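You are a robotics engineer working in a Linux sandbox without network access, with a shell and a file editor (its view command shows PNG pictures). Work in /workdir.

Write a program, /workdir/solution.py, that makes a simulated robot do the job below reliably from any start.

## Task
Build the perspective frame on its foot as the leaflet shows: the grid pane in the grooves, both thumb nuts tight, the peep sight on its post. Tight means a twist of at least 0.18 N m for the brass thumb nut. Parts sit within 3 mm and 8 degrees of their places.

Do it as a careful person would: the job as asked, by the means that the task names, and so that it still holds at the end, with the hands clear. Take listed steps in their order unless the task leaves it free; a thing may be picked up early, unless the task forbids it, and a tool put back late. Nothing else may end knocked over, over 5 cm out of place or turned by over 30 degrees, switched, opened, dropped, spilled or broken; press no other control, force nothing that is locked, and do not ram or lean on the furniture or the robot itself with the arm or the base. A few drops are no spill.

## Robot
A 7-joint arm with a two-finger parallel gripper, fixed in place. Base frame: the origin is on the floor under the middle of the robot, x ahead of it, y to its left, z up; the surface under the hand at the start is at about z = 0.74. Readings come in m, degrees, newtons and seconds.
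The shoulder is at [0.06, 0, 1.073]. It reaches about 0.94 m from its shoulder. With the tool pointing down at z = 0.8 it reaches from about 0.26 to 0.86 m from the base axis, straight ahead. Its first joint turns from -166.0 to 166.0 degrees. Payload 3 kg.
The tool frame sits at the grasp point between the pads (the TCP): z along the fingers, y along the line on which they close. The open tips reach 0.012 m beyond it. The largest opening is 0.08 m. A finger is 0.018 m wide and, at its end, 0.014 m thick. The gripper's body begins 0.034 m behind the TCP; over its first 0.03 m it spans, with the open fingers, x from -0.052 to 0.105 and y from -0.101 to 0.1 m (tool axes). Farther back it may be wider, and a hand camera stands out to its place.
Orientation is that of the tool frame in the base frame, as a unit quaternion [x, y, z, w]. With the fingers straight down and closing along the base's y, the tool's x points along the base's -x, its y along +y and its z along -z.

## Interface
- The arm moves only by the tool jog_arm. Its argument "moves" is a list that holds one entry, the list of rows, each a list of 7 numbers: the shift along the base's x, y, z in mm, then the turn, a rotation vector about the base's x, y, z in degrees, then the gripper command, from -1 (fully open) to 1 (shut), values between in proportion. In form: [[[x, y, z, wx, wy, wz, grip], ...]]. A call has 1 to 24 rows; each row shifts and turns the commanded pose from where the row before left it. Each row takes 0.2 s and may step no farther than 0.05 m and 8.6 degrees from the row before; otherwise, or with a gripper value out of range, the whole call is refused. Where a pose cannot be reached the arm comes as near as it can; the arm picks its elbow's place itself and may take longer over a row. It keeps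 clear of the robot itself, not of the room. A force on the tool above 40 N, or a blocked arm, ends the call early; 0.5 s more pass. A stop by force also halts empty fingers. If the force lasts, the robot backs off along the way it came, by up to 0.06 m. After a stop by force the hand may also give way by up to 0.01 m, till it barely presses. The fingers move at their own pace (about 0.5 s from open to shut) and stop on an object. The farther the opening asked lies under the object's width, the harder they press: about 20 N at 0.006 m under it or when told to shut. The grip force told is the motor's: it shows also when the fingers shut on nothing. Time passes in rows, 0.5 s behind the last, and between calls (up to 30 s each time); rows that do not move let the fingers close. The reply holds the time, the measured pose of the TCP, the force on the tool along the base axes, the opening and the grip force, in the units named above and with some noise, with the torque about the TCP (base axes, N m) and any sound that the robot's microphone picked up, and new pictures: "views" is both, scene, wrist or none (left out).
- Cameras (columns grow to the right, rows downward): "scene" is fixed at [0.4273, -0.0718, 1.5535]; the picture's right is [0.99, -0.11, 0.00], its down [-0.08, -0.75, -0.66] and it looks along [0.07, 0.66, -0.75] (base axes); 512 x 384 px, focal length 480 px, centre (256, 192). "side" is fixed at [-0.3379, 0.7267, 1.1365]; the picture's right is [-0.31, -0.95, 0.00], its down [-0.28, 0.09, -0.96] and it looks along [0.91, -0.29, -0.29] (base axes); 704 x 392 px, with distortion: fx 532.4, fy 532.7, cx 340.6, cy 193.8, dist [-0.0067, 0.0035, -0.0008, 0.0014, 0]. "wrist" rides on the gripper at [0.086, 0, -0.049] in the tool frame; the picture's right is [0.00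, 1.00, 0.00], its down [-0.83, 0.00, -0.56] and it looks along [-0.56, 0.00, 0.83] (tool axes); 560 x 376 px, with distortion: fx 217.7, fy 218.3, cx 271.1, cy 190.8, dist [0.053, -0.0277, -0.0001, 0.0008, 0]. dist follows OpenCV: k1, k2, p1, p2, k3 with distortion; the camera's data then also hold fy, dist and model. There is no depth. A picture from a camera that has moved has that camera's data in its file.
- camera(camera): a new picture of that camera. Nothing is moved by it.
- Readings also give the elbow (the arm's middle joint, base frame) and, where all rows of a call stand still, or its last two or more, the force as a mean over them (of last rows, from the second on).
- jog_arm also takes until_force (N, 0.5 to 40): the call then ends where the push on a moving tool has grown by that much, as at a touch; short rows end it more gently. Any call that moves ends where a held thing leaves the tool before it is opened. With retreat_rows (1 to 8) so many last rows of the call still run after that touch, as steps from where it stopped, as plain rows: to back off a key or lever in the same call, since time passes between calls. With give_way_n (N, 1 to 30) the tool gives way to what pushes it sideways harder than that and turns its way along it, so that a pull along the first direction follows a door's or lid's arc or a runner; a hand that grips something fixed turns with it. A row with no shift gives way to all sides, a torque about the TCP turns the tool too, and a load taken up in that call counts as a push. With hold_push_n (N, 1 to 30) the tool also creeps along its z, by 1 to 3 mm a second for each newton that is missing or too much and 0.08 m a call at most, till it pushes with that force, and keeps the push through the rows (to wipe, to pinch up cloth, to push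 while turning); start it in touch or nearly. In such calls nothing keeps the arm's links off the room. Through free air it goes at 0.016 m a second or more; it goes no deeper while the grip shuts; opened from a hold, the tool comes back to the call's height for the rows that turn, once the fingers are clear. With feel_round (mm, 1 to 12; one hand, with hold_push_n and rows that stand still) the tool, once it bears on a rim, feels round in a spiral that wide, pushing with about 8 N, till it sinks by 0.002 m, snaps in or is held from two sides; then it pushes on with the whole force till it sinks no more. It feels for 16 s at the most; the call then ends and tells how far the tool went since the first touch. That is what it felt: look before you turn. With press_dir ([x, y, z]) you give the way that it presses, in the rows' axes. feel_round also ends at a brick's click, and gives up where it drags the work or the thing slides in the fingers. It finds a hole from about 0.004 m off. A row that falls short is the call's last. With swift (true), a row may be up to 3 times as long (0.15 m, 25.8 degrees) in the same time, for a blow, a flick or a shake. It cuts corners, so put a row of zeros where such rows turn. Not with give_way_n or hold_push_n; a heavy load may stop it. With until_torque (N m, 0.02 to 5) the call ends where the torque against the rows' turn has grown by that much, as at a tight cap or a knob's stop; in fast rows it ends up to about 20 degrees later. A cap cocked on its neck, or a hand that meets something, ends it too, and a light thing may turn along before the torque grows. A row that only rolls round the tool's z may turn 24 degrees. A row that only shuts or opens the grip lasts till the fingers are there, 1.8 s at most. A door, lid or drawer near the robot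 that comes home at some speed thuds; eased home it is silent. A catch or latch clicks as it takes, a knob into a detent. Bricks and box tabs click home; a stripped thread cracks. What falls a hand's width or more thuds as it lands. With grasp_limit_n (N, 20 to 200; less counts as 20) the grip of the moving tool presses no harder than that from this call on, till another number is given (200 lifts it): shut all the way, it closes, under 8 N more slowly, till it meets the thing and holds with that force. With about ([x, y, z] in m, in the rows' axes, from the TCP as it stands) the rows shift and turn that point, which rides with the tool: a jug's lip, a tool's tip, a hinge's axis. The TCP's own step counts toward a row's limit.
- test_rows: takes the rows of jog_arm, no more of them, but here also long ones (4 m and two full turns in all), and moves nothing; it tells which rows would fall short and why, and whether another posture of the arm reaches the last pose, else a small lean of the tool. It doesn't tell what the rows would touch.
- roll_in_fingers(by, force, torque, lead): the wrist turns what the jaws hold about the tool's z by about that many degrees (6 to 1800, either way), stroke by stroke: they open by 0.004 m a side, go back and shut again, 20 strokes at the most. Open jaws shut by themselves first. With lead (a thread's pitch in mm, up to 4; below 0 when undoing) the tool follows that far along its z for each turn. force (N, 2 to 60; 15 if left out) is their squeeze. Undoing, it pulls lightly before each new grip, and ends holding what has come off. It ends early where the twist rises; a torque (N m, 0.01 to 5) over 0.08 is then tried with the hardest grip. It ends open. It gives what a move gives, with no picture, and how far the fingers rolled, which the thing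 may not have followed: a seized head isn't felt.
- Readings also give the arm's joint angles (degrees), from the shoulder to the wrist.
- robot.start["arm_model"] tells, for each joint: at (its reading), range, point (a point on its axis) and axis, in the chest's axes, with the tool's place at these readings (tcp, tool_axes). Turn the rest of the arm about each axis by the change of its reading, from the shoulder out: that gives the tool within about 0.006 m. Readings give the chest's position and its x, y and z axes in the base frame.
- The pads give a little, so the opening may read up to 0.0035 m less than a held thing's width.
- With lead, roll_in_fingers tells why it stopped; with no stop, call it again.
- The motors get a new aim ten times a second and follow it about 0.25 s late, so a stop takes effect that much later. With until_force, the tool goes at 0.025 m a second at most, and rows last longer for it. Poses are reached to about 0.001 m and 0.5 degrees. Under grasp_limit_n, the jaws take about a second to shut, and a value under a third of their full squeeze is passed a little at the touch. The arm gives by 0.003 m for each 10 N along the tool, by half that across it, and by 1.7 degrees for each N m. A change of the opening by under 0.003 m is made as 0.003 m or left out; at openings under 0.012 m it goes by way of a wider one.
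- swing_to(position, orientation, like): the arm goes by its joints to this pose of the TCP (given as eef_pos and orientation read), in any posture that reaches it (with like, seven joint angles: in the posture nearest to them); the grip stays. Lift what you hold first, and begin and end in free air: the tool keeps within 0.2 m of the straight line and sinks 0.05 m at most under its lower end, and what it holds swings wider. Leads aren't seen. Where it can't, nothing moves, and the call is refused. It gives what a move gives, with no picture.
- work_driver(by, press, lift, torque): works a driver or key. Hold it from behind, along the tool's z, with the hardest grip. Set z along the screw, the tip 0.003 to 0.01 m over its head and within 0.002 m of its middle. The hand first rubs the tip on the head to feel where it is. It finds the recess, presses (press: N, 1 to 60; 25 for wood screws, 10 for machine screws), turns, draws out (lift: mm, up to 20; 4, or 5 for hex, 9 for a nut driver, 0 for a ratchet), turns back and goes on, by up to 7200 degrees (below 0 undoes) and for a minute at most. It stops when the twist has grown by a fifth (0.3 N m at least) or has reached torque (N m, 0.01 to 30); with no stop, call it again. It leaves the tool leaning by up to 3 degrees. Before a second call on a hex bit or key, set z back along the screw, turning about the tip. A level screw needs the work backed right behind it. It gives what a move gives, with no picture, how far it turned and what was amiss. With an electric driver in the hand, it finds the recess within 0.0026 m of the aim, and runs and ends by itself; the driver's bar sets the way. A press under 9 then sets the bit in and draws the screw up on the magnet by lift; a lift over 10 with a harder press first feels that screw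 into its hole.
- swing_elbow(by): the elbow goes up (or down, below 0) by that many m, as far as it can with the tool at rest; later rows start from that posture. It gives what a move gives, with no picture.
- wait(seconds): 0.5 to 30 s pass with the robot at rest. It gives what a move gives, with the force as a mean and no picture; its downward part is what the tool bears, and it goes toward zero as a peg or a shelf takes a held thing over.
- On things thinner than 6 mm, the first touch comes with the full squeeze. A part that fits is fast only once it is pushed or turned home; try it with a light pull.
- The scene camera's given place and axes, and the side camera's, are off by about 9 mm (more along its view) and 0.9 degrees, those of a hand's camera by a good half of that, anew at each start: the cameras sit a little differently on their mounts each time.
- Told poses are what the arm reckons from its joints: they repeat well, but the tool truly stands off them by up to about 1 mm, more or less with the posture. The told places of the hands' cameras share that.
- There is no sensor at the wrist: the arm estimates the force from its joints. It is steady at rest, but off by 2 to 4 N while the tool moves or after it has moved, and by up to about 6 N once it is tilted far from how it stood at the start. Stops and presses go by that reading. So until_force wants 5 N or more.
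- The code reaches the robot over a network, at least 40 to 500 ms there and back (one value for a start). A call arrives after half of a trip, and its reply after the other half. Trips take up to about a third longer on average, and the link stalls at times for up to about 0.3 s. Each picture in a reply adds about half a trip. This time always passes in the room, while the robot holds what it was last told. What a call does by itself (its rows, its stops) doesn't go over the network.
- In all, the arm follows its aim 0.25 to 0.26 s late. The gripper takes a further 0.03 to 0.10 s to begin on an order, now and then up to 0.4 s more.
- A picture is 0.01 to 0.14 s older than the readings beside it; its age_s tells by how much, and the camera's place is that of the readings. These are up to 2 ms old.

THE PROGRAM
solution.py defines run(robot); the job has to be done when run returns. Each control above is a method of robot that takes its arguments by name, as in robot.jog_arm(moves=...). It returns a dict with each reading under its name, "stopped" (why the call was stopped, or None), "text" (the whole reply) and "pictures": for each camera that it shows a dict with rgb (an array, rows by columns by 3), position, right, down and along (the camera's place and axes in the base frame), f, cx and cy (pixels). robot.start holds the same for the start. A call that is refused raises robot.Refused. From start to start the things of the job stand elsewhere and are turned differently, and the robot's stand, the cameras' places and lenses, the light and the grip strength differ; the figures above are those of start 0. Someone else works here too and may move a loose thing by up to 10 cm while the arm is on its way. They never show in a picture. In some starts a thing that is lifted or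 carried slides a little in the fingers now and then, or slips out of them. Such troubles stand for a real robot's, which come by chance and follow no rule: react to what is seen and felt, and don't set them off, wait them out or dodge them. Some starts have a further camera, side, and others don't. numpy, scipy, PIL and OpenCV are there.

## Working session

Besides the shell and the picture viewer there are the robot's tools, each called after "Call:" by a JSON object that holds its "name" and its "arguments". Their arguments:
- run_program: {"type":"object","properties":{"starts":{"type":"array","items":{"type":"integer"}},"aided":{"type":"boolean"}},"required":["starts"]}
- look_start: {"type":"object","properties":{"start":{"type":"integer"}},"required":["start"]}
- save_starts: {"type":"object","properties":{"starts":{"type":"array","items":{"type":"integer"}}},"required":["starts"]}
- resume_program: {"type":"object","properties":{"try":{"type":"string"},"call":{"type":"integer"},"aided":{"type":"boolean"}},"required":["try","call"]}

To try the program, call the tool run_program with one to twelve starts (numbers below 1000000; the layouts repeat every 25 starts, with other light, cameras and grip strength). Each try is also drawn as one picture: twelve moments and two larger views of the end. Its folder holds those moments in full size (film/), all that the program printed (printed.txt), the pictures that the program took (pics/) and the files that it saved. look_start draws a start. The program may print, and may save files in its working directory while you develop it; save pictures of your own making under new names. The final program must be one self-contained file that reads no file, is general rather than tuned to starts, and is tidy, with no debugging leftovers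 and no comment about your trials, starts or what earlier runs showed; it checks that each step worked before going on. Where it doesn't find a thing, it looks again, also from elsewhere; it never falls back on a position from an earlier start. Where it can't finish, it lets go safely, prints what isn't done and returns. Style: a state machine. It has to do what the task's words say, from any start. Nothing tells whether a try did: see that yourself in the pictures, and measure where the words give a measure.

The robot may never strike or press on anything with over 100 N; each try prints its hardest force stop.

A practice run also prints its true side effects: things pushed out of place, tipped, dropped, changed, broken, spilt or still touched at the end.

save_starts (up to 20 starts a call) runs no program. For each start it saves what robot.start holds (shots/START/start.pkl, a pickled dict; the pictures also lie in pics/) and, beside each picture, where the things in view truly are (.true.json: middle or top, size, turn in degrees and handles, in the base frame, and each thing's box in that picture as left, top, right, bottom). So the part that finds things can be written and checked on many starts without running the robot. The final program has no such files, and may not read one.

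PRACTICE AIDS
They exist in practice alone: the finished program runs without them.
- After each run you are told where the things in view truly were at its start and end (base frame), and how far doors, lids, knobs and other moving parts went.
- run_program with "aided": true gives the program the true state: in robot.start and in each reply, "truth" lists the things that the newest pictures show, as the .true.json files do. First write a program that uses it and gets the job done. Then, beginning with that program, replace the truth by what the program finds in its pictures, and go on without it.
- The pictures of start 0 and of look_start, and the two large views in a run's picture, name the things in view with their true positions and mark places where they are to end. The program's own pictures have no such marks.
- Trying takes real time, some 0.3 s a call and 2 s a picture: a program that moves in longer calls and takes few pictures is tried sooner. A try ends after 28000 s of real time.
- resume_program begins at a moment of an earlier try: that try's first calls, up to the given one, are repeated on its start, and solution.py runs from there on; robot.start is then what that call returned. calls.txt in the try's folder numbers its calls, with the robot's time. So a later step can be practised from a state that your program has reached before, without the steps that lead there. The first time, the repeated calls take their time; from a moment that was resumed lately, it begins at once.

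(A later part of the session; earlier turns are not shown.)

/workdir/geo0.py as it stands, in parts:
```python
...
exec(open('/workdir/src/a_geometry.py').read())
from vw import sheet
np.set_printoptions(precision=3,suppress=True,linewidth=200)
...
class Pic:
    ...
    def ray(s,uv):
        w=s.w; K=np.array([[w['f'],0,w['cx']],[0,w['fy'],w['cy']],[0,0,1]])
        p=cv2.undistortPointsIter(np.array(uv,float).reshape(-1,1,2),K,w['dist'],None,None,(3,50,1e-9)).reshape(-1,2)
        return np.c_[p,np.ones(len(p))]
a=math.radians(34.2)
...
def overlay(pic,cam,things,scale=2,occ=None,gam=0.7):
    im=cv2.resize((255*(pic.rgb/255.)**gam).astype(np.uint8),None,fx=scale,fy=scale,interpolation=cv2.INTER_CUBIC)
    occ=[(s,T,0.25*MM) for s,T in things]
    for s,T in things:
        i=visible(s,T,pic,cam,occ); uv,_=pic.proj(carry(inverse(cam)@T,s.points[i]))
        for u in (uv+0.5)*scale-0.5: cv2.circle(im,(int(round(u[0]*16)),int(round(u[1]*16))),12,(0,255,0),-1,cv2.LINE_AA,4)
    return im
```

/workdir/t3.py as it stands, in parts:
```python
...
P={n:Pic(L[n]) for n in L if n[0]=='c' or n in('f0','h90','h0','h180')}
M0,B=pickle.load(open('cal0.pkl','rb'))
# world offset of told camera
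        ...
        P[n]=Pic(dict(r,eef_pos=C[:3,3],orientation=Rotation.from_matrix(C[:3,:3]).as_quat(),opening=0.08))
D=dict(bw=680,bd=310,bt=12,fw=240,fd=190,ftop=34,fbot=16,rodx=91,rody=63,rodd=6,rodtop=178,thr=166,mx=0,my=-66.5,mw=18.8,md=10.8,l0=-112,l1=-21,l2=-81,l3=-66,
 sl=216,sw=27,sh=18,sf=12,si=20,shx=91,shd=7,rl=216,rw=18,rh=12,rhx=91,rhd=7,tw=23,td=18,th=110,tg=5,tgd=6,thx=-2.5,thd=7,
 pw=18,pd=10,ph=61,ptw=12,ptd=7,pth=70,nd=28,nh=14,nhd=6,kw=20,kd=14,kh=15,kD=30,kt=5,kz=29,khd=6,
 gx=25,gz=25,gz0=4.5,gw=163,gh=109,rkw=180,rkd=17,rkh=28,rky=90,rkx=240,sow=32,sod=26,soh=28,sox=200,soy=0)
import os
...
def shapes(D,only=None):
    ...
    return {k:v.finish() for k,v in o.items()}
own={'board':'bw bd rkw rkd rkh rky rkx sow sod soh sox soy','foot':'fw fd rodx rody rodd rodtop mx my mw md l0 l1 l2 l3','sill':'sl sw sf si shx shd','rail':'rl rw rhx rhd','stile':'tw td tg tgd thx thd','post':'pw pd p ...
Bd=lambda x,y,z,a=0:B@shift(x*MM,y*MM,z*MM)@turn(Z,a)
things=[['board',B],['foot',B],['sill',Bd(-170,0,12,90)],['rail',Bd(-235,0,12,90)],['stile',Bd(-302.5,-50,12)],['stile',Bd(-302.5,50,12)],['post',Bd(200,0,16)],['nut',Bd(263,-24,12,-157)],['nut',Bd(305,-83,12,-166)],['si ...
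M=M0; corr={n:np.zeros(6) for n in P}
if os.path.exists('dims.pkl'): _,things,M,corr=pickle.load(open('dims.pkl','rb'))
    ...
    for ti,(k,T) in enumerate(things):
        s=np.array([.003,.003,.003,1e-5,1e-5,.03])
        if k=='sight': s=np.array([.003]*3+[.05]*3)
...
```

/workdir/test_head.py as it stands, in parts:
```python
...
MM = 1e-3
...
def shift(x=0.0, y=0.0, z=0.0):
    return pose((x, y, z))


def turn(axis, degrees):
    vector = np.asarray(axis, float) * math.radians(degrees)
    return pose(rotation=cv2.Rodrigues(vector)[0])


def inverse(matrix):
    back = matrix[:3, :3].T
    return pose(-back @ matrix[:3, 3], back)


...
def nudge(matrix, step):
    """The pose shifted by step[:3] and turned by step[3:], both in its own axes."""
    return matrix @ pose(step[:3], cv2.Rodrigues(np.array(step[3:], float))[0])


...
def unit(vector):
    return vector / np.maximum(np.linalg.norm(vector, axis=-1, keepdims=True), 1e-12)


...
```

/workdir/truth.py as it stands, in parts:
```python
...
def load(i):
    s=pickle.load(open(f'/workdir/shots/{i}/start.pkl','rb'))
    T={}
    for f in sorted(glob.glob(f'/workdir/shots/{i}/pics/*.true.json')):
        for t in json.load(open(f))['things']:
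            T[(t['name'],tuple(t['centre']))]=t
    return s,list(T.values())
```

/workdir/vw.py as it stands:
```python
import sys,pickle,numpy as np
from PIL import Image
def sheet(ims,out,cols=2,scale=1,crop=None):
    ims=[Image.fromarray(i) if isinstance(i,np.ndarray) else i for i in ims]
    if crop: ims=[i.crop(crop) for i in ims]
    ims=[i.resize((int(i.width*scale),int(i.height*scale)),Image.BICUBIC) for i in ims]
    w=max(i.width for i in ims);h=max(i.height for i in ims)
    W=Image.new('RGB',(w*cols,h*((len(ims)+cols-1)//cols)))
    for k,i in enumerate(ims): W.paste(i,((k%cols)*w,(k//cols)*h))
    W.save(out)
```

```bash
cd /workdir; sed -e "s/\['mean force.*//" -e "s/\['stops so.*//" runs/007_start0/printed.txt | cut -c1-230 | head -32
```

```text
go t3 [-170.46   26.65  250.3 ] err [-0.46  0.15  0.3 ] F [ 2.69 -0.28  1.1 ] T [ 0.03  0.35 -0.03] op 0.042 0.0 q4 56.6  
z t5 [-170.89   26.51   65.3 ] err [-0.89  0.01  5.3 ] F [ 0.56 -1.7   1.3 ] T [0.08 0.1  0.04] op 0.042 0.0 q4 61.8 stopped in row 5: the force on the tool passed its limit at 40 N (the readings are from after the stop); the comm
s0 t7 [-170.46   27.21   64.7 ] err [ 0.42  0.71 -0.6 ] F [ 0.49 -1.63  1.2 ] T [ 0.13 -0.04 -0.08] op 0.042 0.1 q4 61.6  
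z t8 [-171.45   30.04   61.1 ] err [-0.56  3.54 36.1 ] F [ 2.97 -2.41 -1.2 ] T [0.11 0.35 0.  ] op 0.042 0.0 q4 61.8 stopped in row 1: the force on the tool passed its limit at 40 N (the readings are from after the stop); the comm
grip t10 [-170.81   29.55   60.6 ] err [ 0.64 -0.5  -0.5 ] F [ 3.11 -1.84 -0.2 ] T [ 0.09  0.4  -0.05] op 0.0 13.4 q4 62.3  
s1 t11 [-170.81   29.55   60.6 ] err [ 0.64 -0.5  -0.5 ] F [ 3.11 -1.98 -0.4 ] T [ 0.11  0.41 -0.06] op 0.0 13.8 q4 62.3  
z t13 [-170.74   29.62  229.4 ] err [ 0.71 -0.42 -0.6 ] F [ 1.91 -1.63  0.5 ] T [-0.01  0.22  0.1 ] op 0.0 14.2 q4 59.8  
go t16 [-25.69  61.68 229.7 ] err [ 0.81 -0.32 -0.3 ] F [ 0.14 -1.13  1.3 ] T [ 0.11 -0.02 -0.01] op 0.0 14.0 q4 57.6  
z t17 [-24.84  62.24 200.2 ] err [1.66 0.24 0.2 ] F [3.04 0.21 1.  ] T [-0.01  0.24 -0.05] op 0.0 14.0 q4 59.7  
s2 t18 [-25.13  61.54 199.4 ] err [ 1.37 -0.46 -0.6 ] F [ 2.05 -2.19  1.1 ] T [0.22 0.16 0.03] op 0.0 13.8 q4 60.0  
z t20 [-25.13  61.54 174.3 ] err [ 1.37 -0.46 -0.7 ] F [ 3.39 -1.42  1.4 ] T [0.09 0.34 0.04] op 0.0 13.5 q4 61.2  
s3 t21 [-25.2   61.61 174.6 ] err [ 1.3  -0.39 -0.4 ] F [ 3.39 -1.42  1.5 ] T [0.08 0.32 0.04] op 0.0 13.6 q4 61.2  
z t27 [-25.34  61.61  49.2 ] err [ 1.16 -0.39  2.2 ] F [ 3.39 -4.1   5.3 ] T [0.06 0.3  0.2 ] op 0.0 13.7 q4 59.9  
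s4 t28 [-25.34  61.61  49.2 ] err [ 1.16 -0.39  2.2 ] F [ 3.32 -4.17  5.3 ] T [0.07 0.31 0.22] op 0.0 14.1 q4 59.9  
grip t30 [-25.48  61.61  49.4 ] err [ 1.02 -0.39  2.4 ] F [ 1.62 -1.77  1.8 ] T [0.12 0.23 0.14] op 0.04 0.0 q4 59.8  
z t32 [-25.27  60.83 229.8 ] err [ 1.23 -1.17 -0.2 ] F [ 1.27 -2.41  0.6 ] T [0.27 0.07 0.07] op 0.04 0.1 q4 58.1  
go t35 [-301.26   48.95  199.3 ] err [ 1.24 -1.05 -0.7 ] F [ 3.89 -0.78  1.2 ] T [0.06 0.25 0.29] op 0.0449 0.1 q4 61.2  
z t36 [-301.05   49.02  139.7 ] err [ 1.45 -0.98 -0.3 ] F [ 2.33 -0.78  4.1 ] T [-0.25  0.13  0.19] op 0.0449 0.0 q4 60.9  
t0 t37 [-301.12   48.95  139.6 ] err [ 1.38 -1.05 -0.4 ] F [ 2.12 -0.71  3.7 ] T [-0.25  0.11  0.14] op 0.0449 0.1 q4 61.0  
z t38 [-301.54   48.39  116.9 ] err [ 0.96 -1.61 11.9 ] F [ 4.45 -0.64  3.2 ] T [-0.17  0.27  0.25] op 0.0449 0.1 q4 59.8 stopped in row 1: the force on the tool passed its limit at 40 N (the readings are from after the stop); the
grip t40 [-302.25   48.95  117.4 ] err [-0.71  0.57  0.5 ] F [ 3.6  -2.62  5.  ] T [0.01 0.19 0.16] op 0.0229 19.8 q4 59.4  
t1 t41 [-302.25   48.95  117.4 ] err [-0.71  0.57  0.5 ] F [ 3.46 -2.48  5.  ] T [0.01 0.17 0.16] op 0.0229 20.3 q4 59.4  
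z t43 [-301.4   48.1  298.3] err [ 0.14 -0.28 -1.7 ] F [ 1.13 -0.43  0.2 ] T [-0.04  0.04  0.1 ] op 0.0229 20.1 q4 54.6  
go t45 [-87.14  62.36 299.4 ] err [ 0.36  0.36 -0.6 ] F [ 1.84 -1.27  1.2 ] T [-0.06  0.24  0.13] op 0.0229 19.7 q4 84.7  
z t46 [-87.92  63.   281.2 ] err [-0.42  1.    5.2 ] F [ 2.9  -0.21 12.  ] T [-0.01  0.26  0.19] op 0.0229 20.1 q4 85.9  
t2 t47 [-87.85  62.93 281.2 ] err [-0.35  0.93  5.2 ] F [ 2.83 -0.29 12.4 ] T [-0.03  0.25  0.2 ] op 0.0229 19.9 q4 85.9  
z t48 [-87.7   62.22 280.5 ] err [-0.2   0.22 25.5 ] F [ 1.13 -1.27  0.  ] T [0.11 0.03 0.13] op 0.0229 20.1 q4 86.1 stopped in row 1: the force on the tool changed by as much as was asked; the commanded pose now lies on the row's
z t50 [-87.77  62.29 280.1 ] err [ -0.07   0.07 142.1 ] F [ 1.2  -1.63  2.  ] T [0.02 0.09 0.12] op 0.0229 19.8 q4 86.1 stopped in row 1: the force on the tool changed by as much as was asked; the commanded pose now lies on the ro
t3 t51 [-87.77  62.43 280.1 ] err [0.   0.14 0.  ] F [ 1.34 -1.34  1.  ] T [0.01 0.08 0.12] op 0.0229 20.3 q4 86.1  
grip t52 [-87.77  62.43 280.1 ] err [0.   0.14 0.  ] F [ 1.41 -1.27  0.9 ] T [0.06 0.07 0.13] op 0.0447 0.1 q4 86.1  
z t53 [-88.2   62.58 250.8 ] err [-0.42  0.28  0.8 ] F [ 3.11 -1.98  2.6 ] T [0.07 0.24 0.22] op 0.0447 0.0 q4 87.4  
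go t57 [-302.82  -50.82  199.6 ] err [-0.32 -0.82 -0.4 ] F [ 3.96 -1.42 -0.1 ] T [0.09 0.4  0.04] op 0.0447 0.0 q4 67.8  
```

View /workdir/runs/007_start0/film.png

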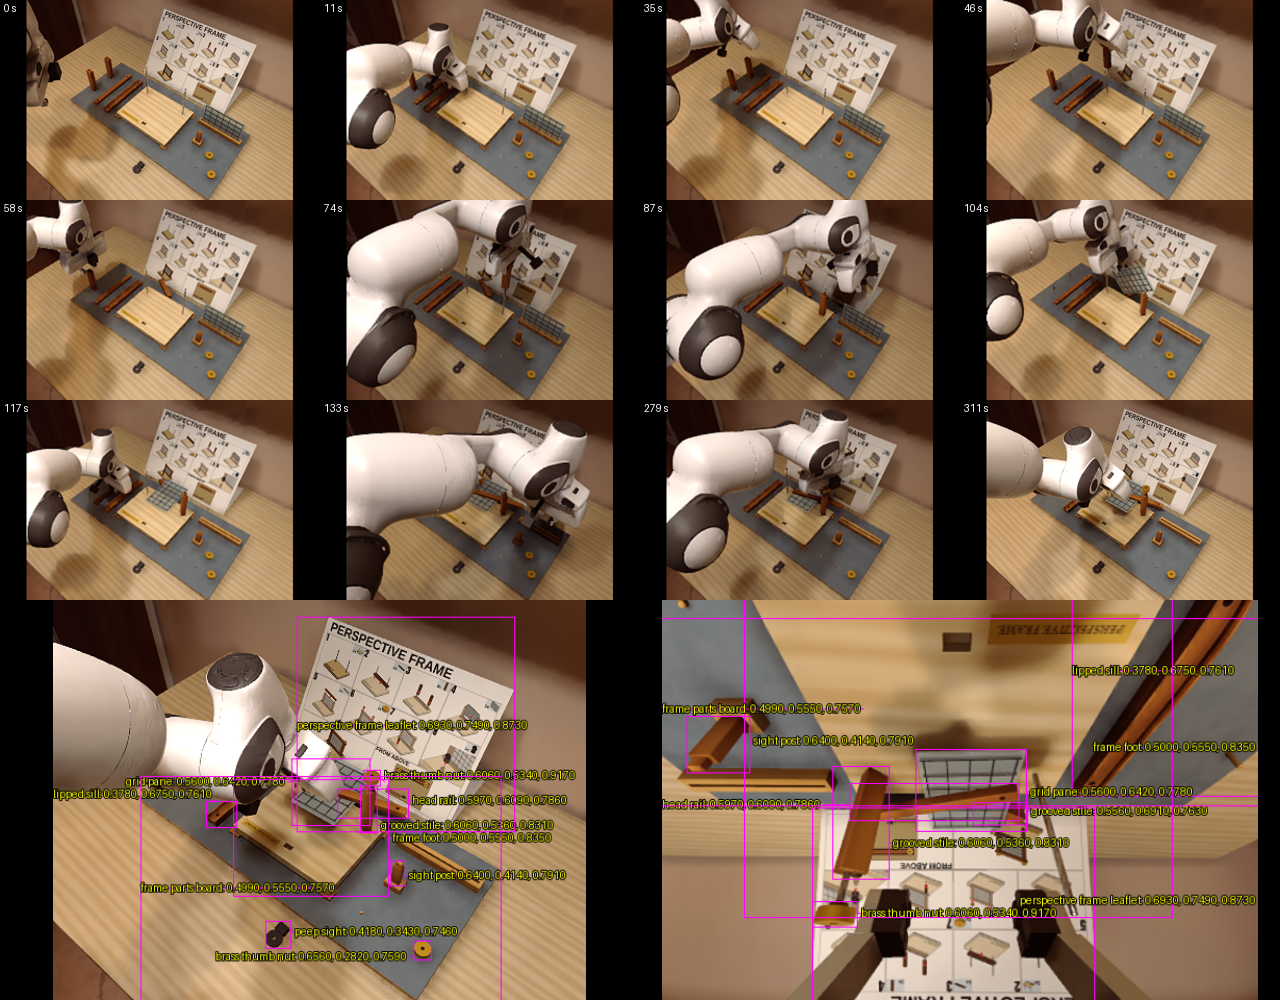

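```bash
cd /workdir; sed -e "s/\['mean force.*//" -e "s/\['stops so.*//" -e 's/stopped in row \([0-9]*\): the force on the tool/STOP\1/' -e 's/ T \[[^]]*\]//' runs/007_start0/printed.txt | cut -c1-150 | sed -n 33,92p; grep -o "stopped in row 5[^']*" runs/007_start0/printed.txt | head -1 | cut -c1-400
```

```text
z t58 [-302.61  -49.9   140.4 ] err [-0.11  0.1   0.4 ] F [ 2.62 -1.06  0.4 ] op 0.0447 0.0 q4 69.4  
u0 t59 [-302.61  -50.04  140.2 ] err [-0.11 -0.04  0.2 ] F [ 2.62 -1.2  -0.2 ] op 0.0447 0.0 q4 69.5  
z t60 [-302.54  -50.68  104.2 ] err [-0.04 -0.68 -0.8 ] F [2.97 0.28 0.1 ] op 0.0447 0.1 q4 69.4  
grip t62 [-302.54  -50.68  104.4 ] err [-0.04 -0.68 -0.6 ] F [ 3.32 -0.21  0.5 ] op 0.0177 19.9 q4 69.5  
u1 t63 [-302.54  -50.68  104.4 ] err [-0.04 -0.68 -0.6 ] F [ 3.32 -0.21  0.6 ] op 0.0177 19.7 q4 69.5  
z t65 [-302.89  -50.61  299.2 ] err [-0.39 -0.61 -0.8 ] F [ 1.77 -1.63 -0.4 ] op 0.0177 20.5 q4 58.3  
go t68 [-99.99  -1.2  299.9 ] err [ 0.01 -1.2  -0.1 ] F [ 1.62 -1.77 -0.1 ] op 0.0177 19.8 q4 73.5  
go t71 [ 87.23  60.81 300.  ] err [-0.27 -1.19  0.  ] F [ 1.91  0.07 -1.5 ] op 0.0177 19.7 q4 54.6  
z t72 [ 87.3  60.6 276. ] err [-0.2 -1.4  0. ] F [ 2.55 -0.    0.4 ] op 0.0177 19.8 q4 58.2  
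u2 t74 [ 87.3  60.6 276. ] err [-0.2 -1.4  0. ] F [2.83 0.14 0.8 ] op 0.0177 19.8 q4 58.2  
z t76 [ 87.16  60.46 260.5 ] err [-0.34 -1.54  5.5 ] F [ 4.24 -1.7   2.2 ] op 0.0177 20.3 q4 60.0 STOP1 changed by as much as was asked; the commanded
z t77 [ 87.16  60.18 260.5 ] err [ -0.    -0.28 122.5 ] F [ 2.26 -0.85  2.4 ] op 0.0177 20.1 q4 60.0 STOP1 changed by as much as was asked; the comman
u3 t78 [ 87.09  60.25 260.5 ] err [-0.07  0.07  0.  ] F [ 2.19 -0.92  1.9 ] op 0.0177 20.0 q4 60.0  
grip t79 [ 87.09  60.25 260.4 ] err [-0.07  0.07 -0.1 ] F [ 1.98 -0.57  1.4 ] op 0.0447 0.0 q4 60.0  
z t80 [ 86.81  60.67 249.8 ] err [-0.35  0.5  -0.2 ] F [ 2.4  -0.14  3.5 ] op 0.0447 0.1 q4 61.1  
go t83 [193.11  87.25 250.  ] err [-6.89 -2.75  0.  ] F [ 0.85 -0.85 -1.6 ] op 0.0249 0.0 q4 26.4  ['out of reach, approached as far as the arm can: r
go t86 [201.88  87.53 249.3 ] err [-8.12 -3.17 -0.7 ] F [ 2.05  0.78 -0.2 ] op 0.0249 0.1 q4 41.4  
z t88 [201.59  87.95 150.4 ] err [-8.41 -2.75  0.4 ] F [ 1.7  -1.42 -0.2 ] op 0.0249 0.0 q4 49.2  
p0 t89 [201.73  87.67 150.  ] err [-8.27 -3.03  0.  ] F [ 1.06 -1.2   0.5 ] op 0.0249 0.1 q4 49.3  
z t90 [200.82  88.73 131.4 ] err [-9.18 -1.97 19.4 ] F [ 3.46 -0.5   0.5 ] op 0.0249 0.1 q4 48.4 STOP1 passed its limit at 40 N (the readings are from
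grip t92 [201.81  89.01 131.9 ] err [0.99 0.28 0.5 ] F [ 3.39 -1.7  -1.7 ] op 0.0046 20.0 q4 48.7  
p1 t92 [201.81  88.87 131.9 ] err [0.99 0.14 0.5 ] F [ 3.53 -1.7  -1.2 ] op 0.0046 20.1 q4 48.7  
z t94 [201.03  88.8  279.8 ] err [ 0.21  0.07 -0.2 ] F [ 3.32 -0.5  -1.6 ] op 0.0035 20.4 q4 28.3  
go t96 [-28.94  61.4  280.  ] err [ 1.06 -0.6   0.  ] F [ 3.61  0.63 -0.8 ] op 0.0035 20.9 q4 42.3  
z t97 [-29.65  61.68 258.1 ] err [ 0.35 -0.32  0.1 ] F [ 3.18 -1.06  0.  ] op 0.0035 19.4 q4 46.7  
p2 t98 [-29.3   61.75 258.2 ] err [ 0.7  -0.25  0.2 ] F [ 2.54 -0.99  0.4 ] op 0.0035 19.8 q4 46.7  
z t100 [-31.07  62.11 242.1 ] err [-1.07  0.11  2.1 ] F [ 1.98 -1.13  2.3 ] op 0.0038 19.7 q4 48.8  
p3 t101 [-30.92  62.25 241.9 ] err [-0.92  0.25  1.9 ] F [ 1.98 -0.85  2.2 ] op 0.0035 20.3 q4 48.8  
z t104 [-34.6   62.11 205.9 ] err [-4.6   0.11 64.9 ] F [ 3.53 -0.99 -2.4 ] op 0.0035 19.7 q4 52.3 STOP2 changed by as much as was asked; the commande
p4 t105 [-34.81  62.18 206.6 ] err [-0.21  0.07  0.7 ] F [ 3.18 -1.2  -2.4 ] op 0.0035 19.8 q4 52.3  
grip t106 [-34.74  62.25 206.7 ] err [-0.14  0.14  0.8 ] F [ 3.25 -1.42 -1.1 ] op 0.0246 0.0 q4 52.3  
z t107 [-34.74  61.97 249.7 ] err [-0.14 -0.14 -0.3 ] F [ 1.77 -1.34 -1.8 ] op 0.0246 0.1 q4 47.8  
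go t110 [-235.68   -1.16  250.8 ] err [-0.68 -1.16  0.8 ] F [ 3.32 -0.21 -0.3 ] op 0.0345 0.0 q4 58.0  
z t112 [-235.26   -1.45   60.3 ] err [-0.26 -1.45  0.3 ] F [ 2.26 -0.   -1.  ] op 0.0345 0.0 q4 62.5  
r0 t114 [-235.26   -1.3    60.7 ] err [-0.26 -1.3   0.7 ] F [ 2.19  0.07 -0.7 ] op 0.0345 0.1 q4 62.6  
z t115 [-235.18   -1.09   25.3 ] err [-0.18 -1.09  0.3 ] F [ 1.84 -1.98  0.6 ] op 0.0345 0.1 q4 60.1  
grip t116 [-235.11   -0.88   25.8 ] err [-0.11 -0.88  0.8 ] F [ 2.19 -1.2   1.4 ] op 0.0174 20.2 q4 60.3  
r1 t117 [-235.26   -0.88   25.8 ] err [-0.26 -0.88  0.8 ] F [ 1.98 -2.12  1.6 ] op 0.0174 19.7 q4 60.3  
z t119 [-234.55   -1.3   229.9 ] err [ 0.45 -1.3  -0.1 ] F [ 2.62  0.07 -1.9 ] op 0.0174 19.9 q4 60.0  
go t122 [ -0.16  61.59 230.7 ] err [-0.16 -0.41  0.7 ] F [ 1.41 -0.85  0.4 ] op 0.0174 19.3 q4 60.1  
z t123 [ -0.31  60.88 195.2 ] err [-0.31 -1.12  0.2 ] F [ 3.68 -1.56  2.2 ] op 0.0174 20.3 q4 62.8  
r2 t124 [ -0.38  60.81 195.6 ] err [-0.38 -1.19  0.6 ] F [ 3.68 -1.56  2.4 ] op 0.0174 19.6 q4 62.7  
z t126 [ -0.38  60.95 191.5 ] err [-0.38 -1.05 23.5 ] F [ 4.74 -1.77  1.4 ] op 0.0174 20.0 q4 62.8 STOP1 changed by as much as was asked; the commande
r3 t127 [ -0.38  60.95 191.5 ] err [0. 0. 0.] F [ 4.67 -1.28  0.7 ] op 0.0174 20.2 q4 62.8  
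grip t128 [ -0.38  60.95 191.5 ] err [0. 0. 0.] F [ 4.52 -1.28  0.6 ] op 0.0354 0.0 q4 62.8  
z t130 [ -0.02  61.02 249.4 ] err [ 0.35  0.07 -0.6 ] F [ 1.84 -2.12  0.6 ] op 0.0354 0.1 q4 58.6  
go t133 [263.94 -23.89 250.3 ] err [0.94 0.11 0.3 ] F [ 3.61 -1.2  -0.6 ] op 0.0455 0.0 q4 85.6  
z t135 [263.31 -23.68  59.2 ] err [ 0.31  0.32 -0.8 ] F [ 2.62 -1.49 -1.9 ] op 0.0455 0.1 q4 88.4  
n0 t136 [263.24 -23.61  59.4 ] err [ 0.24  0.39 -0.6 ] F [ 2.62 -1.35 -1.8 ] op 0.0455 0.1 q4 88.4  
z t137 [263.24 -23.75  25.1 ] err [0.24 0.25 0.1 ] F [ 2.12  0.28 -0.7 ] op 0.0452 0.1 q4 86.9  
grip t139 [263.17 -24.1   25.  ] err [ 0.17 -0.1   0.  ] F [ 2.26 -1.42 -2.  ] op 0.0267 20.4 q4 87.1  
n1 t140 [263.17 -24.1   25.  ] err [ 0.17 -0.1   0.  ] F [ 2.33 -1.2  -2.2 ] op 0.0267 20.4 q4 87.1  
z t142 [263.45 -24.39 229.3 ] err [ 0.45 -0.39 -0.7 ] F [ 3.61 -1.35 -2.4 ] op 0.0267 20.3 q4 86.9  
go t143 [ 91.05  61.94 230.3 ] err [ 1.05 -0.06  0.3 ] F [ 2.12 -0.57  0.2 ] op 0.0267 19.7 q4 62.4  
z t145 [ 90.56  62.58 196.3 ] err [ 0.56  0.58 -0.7 ] F [ 2.47 -2.48  0.8 ] op 0.0267 19.8 q4 64.4  
n2 t146 [ 90.56  62.58 196.5 ] err [ 0.56  0.58 -0.5 ] F [ 2.54 -2.41  1.1 ] op 0.0267 20.3 q4 64.3  
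z t147 [ 90.56  63.57 190.  ] err [0.56 1.57 8.  ] F [ 0.85 -0.99  2.6 ] op 0.0264 19.8 q4 64.6 STOP1 changed by as much as was asked; the commanded p
n3 t148 [ 90.63  61.52 189.5 ] err [ 0.07 -2.05 -0.5 ] F [ 1.2  -5.16  0.  ] op 0.0264 19.8 q4 65.3  
roll t208 [ 90.77  60.81 186.  ] err [0. 0. 0.] F [ 1.77 -0.64 -0.3 ] op 0.0415 0.1 q4 66.3  
n40 t210 [ 90.77  60.81 186.  ] err [0. 0. 0.] F [ 1.77 -0.64 -0.2 ] op 0.0415 0.0 q4 66.3  
stopped in row 5: the force on the tool passed its limit at 40 N (the readings are from after the stop); the commanded pose is now the measured one [
```

```bash
cd /workdir; python3 - <<'E'
from vw import *
L=dict(pickle.load(open('runs/007_start0/log.pkl','rb')))
g=lambda n:(255*(L[n]['pictures']['wrist']['rgb']/255.)**0.7).astype(np.uint8)
sheet([g(n) for n in ['t2','u2','p2','r1','r2','n2']],'v/a.png',3,1.1)
sheet([Image.fromarray(g('s0')).crop((180,0,360,130)),Image.fromarray(g('r0')).crop((70,0,250,130)),Image.fromarray(g('n2')).crop((170,200,350,330)),Image.fromarray(g('n42')).crop((170,230,350,360))],'v/b.png',2,4)
E
```

```text
(no output)
```

View /workdir/v/a.png

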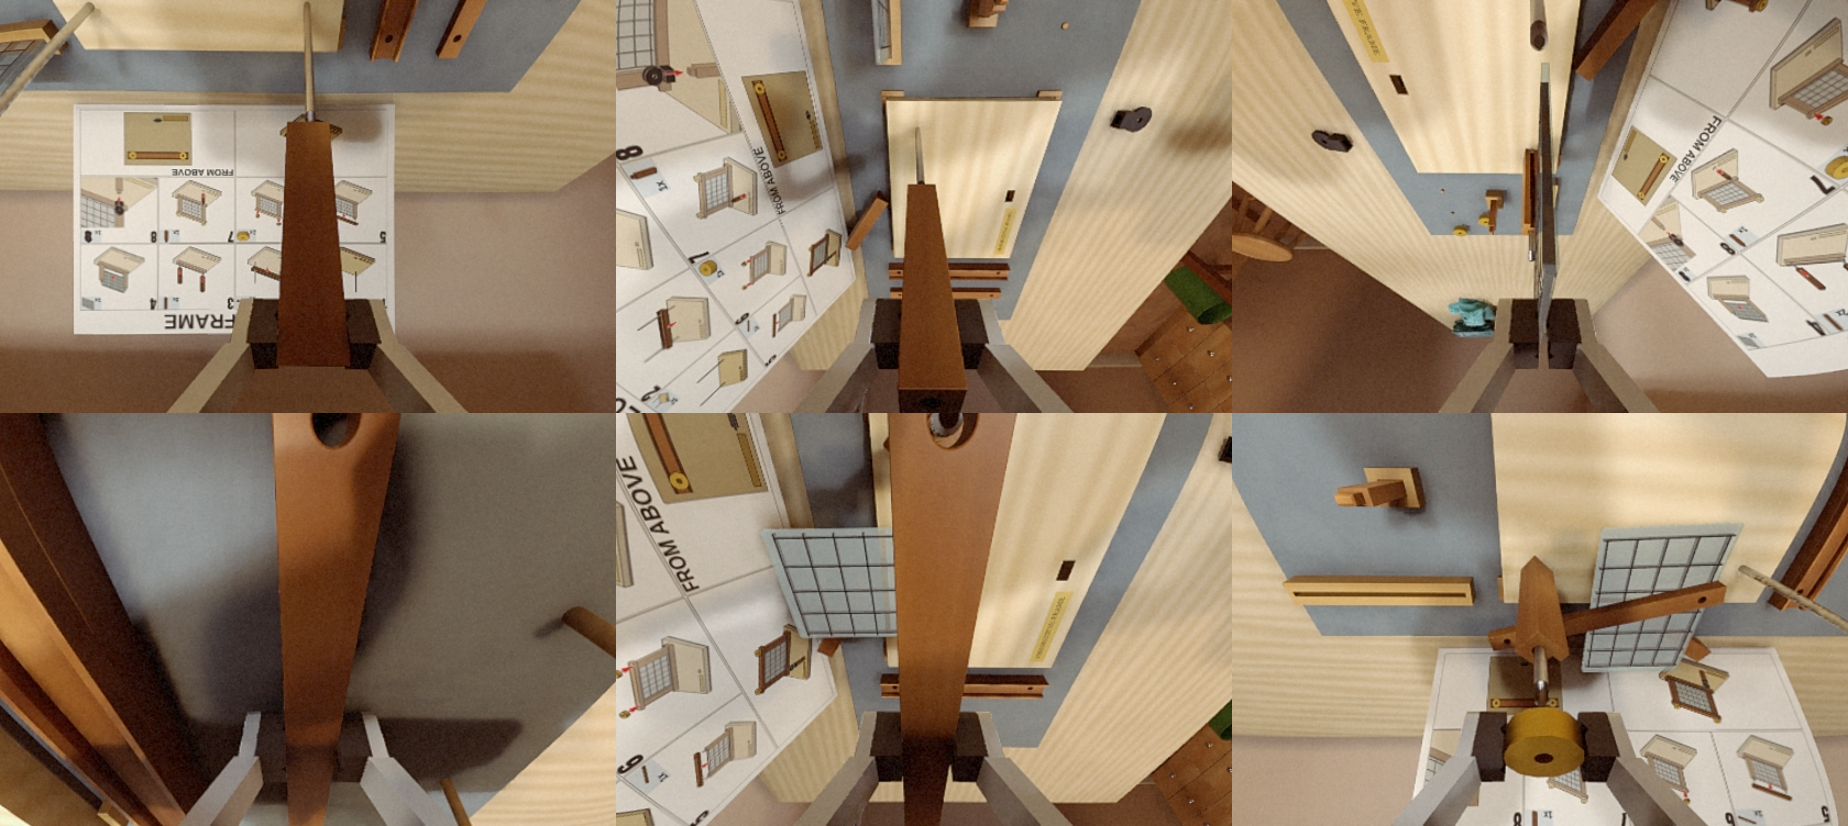

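View /workdir/v/b.png

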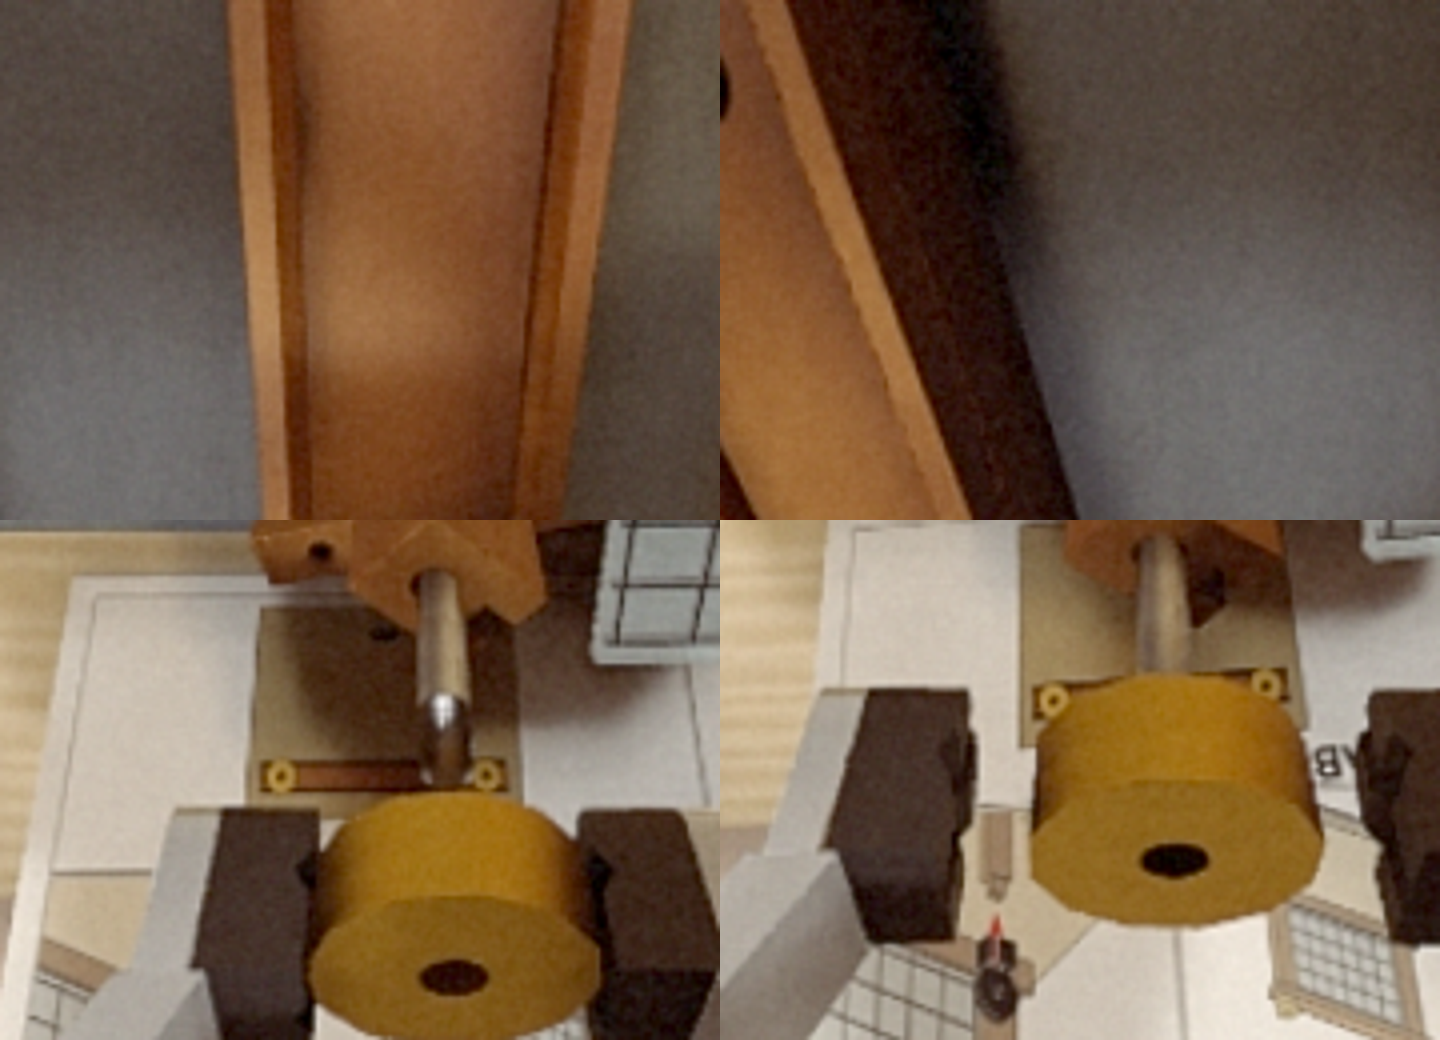

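```bash
cd /workdir; python3 - <<'E'
s=open('t3.py').read()
s=s.replace("D=dict(bw","L7=dict(pickle.load(open('runs/007_start0/log.pkl','rb')))\nfor n in ('s0','t0'): P[n]=Pic(L7[n])\nD=dict(bw")
s=s.replace("ftop=34,fbot=16,rodx=91,rody=63,","ftop=36,fbot=16,rodx=90,rody=60,").replace("my=-66.5","my=-68").replace("l0=-112,l1=-21,l2=-81,l3=-66","l0=-110,l1=-20,l2=-83,l3=-67").replace("sw=27,sh=18,sf=12,si=20,shx=91","sw=26.6,sh=18,sf=12,si=21,shx=90").replace("rhx=91","rhx=90")
s=s.replace("gx=25,gz=25,gz0=4.5","gx=24,gz=24,gz0=6.5").replace("ptw=12,ptd=7","ptw=11,ptd=6").replace("kh=15,","kh=16,").replace("rkw=180,rkd=17,rkh=28,rky=90","rkw=178,rkd=20,rkh=29,rky=90").replace("sow=32,sod=26","sow=34,sod=26")
s=s.replace("'sill':'sl sw sf","'sill':'sl sw sh sf").replace("s=np.array([.003,.003,.003,1e-5,1e-5,.03])","s=np.array([.003,.003,1e-6 if k in('sill','rail','stile','nut') else .003,1e-5,1e-5,.03])")
s=s.replace("rodx rody rodd rodtop ","rodd rodtop ")
s=s.replace("M=M0; corr","M=pickle.load(open('dims_old.pkl','rb'))[2]; corr").replace("M0,B=pickle.load(open('cal0.pkl','rb'))","B=shift(0.4982,0.5559,0.7403)@turn(Z,-44.956)")
s=s.replace("Bd(93,-207,6)@turn(X,99)@shift(z=-.022)","Bd(93.8,-185.8,9.3)@turn(X,99.3)")
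open('t3.py','w').write(s)
E
mv dims.pkl dims_old.pkl; GAM=1.5 python3 t3.py "(2,2,2,2,2,2,2,2,2,1.5)"
cat > t4.py <<'E'
import os; os.environ['GAM']='1.5'
from t3 import *
B=things[1][1]
def tri(obs):
    A=np.zeros((3,3));b=np.zeros(3)
    for n,u,v in obs:
        p=P[n]; C=inverse(B)@nudge(p.tool,corr[n])@M; r=unit(C[:3,:3]@p.ray([u,v])[0]); Q=np.eye(3)-np.outer(r,r); A+=Q;b+=Q@C[:3,3]
    return np.linalg.solve(A,b)*1000
def bp(n,u,v,ax,val):
    p=P[n]; C=inverse(B)@nudge(p.tool,corr[n])@M; r=C[:3,:3]@p.ray([u,v])[0]; o=C[:3,3]; return (o+r*(val*MM-o[ax])/r[ax])*1000
if __name__=='__main__':
    q=lambda n,u,v,ox,oy:(n,(u-ox+.5)/1.7-.5,(v-oy+.5)/1.7-.5)
    print('leaflet top right',tri([q('c13',279,1248,0,639),q('c14',1276,1220,952,639)]),'top left',tri([q('c13',648,1250,0,639),q('c14',1786,1221,952,639)]))
    print('leaflet bottom right',tri([q('c13',289,985,0,639),q('c14',1268,848,952,639),q('c11',1457,320,952,0)]),'left',tri([q('c13',645,987,0,639),q('c14',1817,846,952,639)]))
    S=shapes(D); th=[(S[k],T) for k,T in things]
    sheet([Image.fromarray(overlay(P[n],nudge(P[n].tool,corr[n])@M,th,4)).crop([4*c for c in cr]) for n,cr in [('sill',(190,120,430,280)),('post2',(160,110,400,270)),('c14',(0,20,320,240)),('mort',(380,100,560,230))]],'v/a.png',2,0.75)
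E
sed -i 's/^from vw import sheet/from vw import sheet,Image/' geo0.py; python3 t4.py
```

```text
world off [-0.167  1.334 -0.009]
1.5 0.14607443660497665 40760 [-4.856 -1.946  5.057 -9.625  5.114 -4.949] [0.18, 0.14, 0.15, 0.14, 0.14]
board {'bw': 679.59, 'bd': 309.68, 'rkw': 175.35, 'rkd': 22.27, 'rkh': 30.33, 'rky': 89.24, 'rkx': 240.25, 'sow': 33.72, 'sod': 26.01, 'soh': 28.49, 'sox': 200.11, 'soy': -0.15}
foot {'fw': 239.79, 'fd': 189.89, 'rodd': 5.93, 'rodtop': 177.81, 'mx': -0.01, 'my': -67.95, 'mw': 18.84, 'md': 10.5, 'l0': -109.97, 'l1': -19.99, 'l2': -82.85, 'l3': -66.72}
sill {'sl': 217.05, 'sw': 26.61, 'sh': 17.99, 'sf': 10.72, 'si': 21.94, 'shx': 90.36, 'shd': 6.86}
rail {'rl': 215.92, 'rw': 17.76, 'rhx': 90.07, 'rhd': 7.01}
stile {'tw': 22.82, 'td': 17.76, 'tg': 5.09, 'tgd': 6.06, 'thx': -2.59, 'thd': 7.05}
post {'pw': 17.91, 'pd': 9.86, 'ph': 60.74, 'ptw': 10.86, 'ptd': 5.91, 'pth': 70.19}
nut {'nd': 27.83, 'nhd': 6.64}
sight {'kw': 19.99, 'kd': 13.71, 'kh': 15.86, 'kD': 29.98, 'kt': 5.23, 'kz': 28.89, 'khd': 6.99}
pane {'gx': 24.0, 'gz': 24.07, 'gz0': 6.48}
board [0. 0. 0.] [0. 0. 0.]
foot [ 0.106 -0.23   0.746] [ 0.   -0.   -0.02]
sill [-169.85     0.567   12.828] [-0.    -0.    89.998]
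rail [-234.871   -0.144   12.828] [-0.    -0.    90.011]
stile [-302.541  -50.158   12.828] [-0.    -0.    -0.016]
stile [-302.508   49.969   12.827] [-0.    -0.     0.086]
post [200.101  -0.128  16.254] [-0.   -0.    0.82]
nut [263.11  -24.102  12.831] [   0.      -0.    -158.497]
nut [305.025 -82.123  12.831] [   0.      -0.    -167.281]
sight [  93.728 -185.74    10.15 ] [99.284 -1.819 -1.64 ]
pane [240.113  90.785  16.654] [-0.    -0.     0.087]
[[ 0.708  0.706  0.     0.498]
 [-0.706  0.708 -0.     0.556]
 [-0.     0.     1.     0.739]
 [ 0.     0.     0.     1.   ]]
world off [-0.167  1.334 -0.009]
leaflet top right [202.894 311.117 263.696] top left [-211.243  324.054  266.183]
leaflet bottom right [208.625 184.56    1.341] left [-208.878  174.887    7.058]
```

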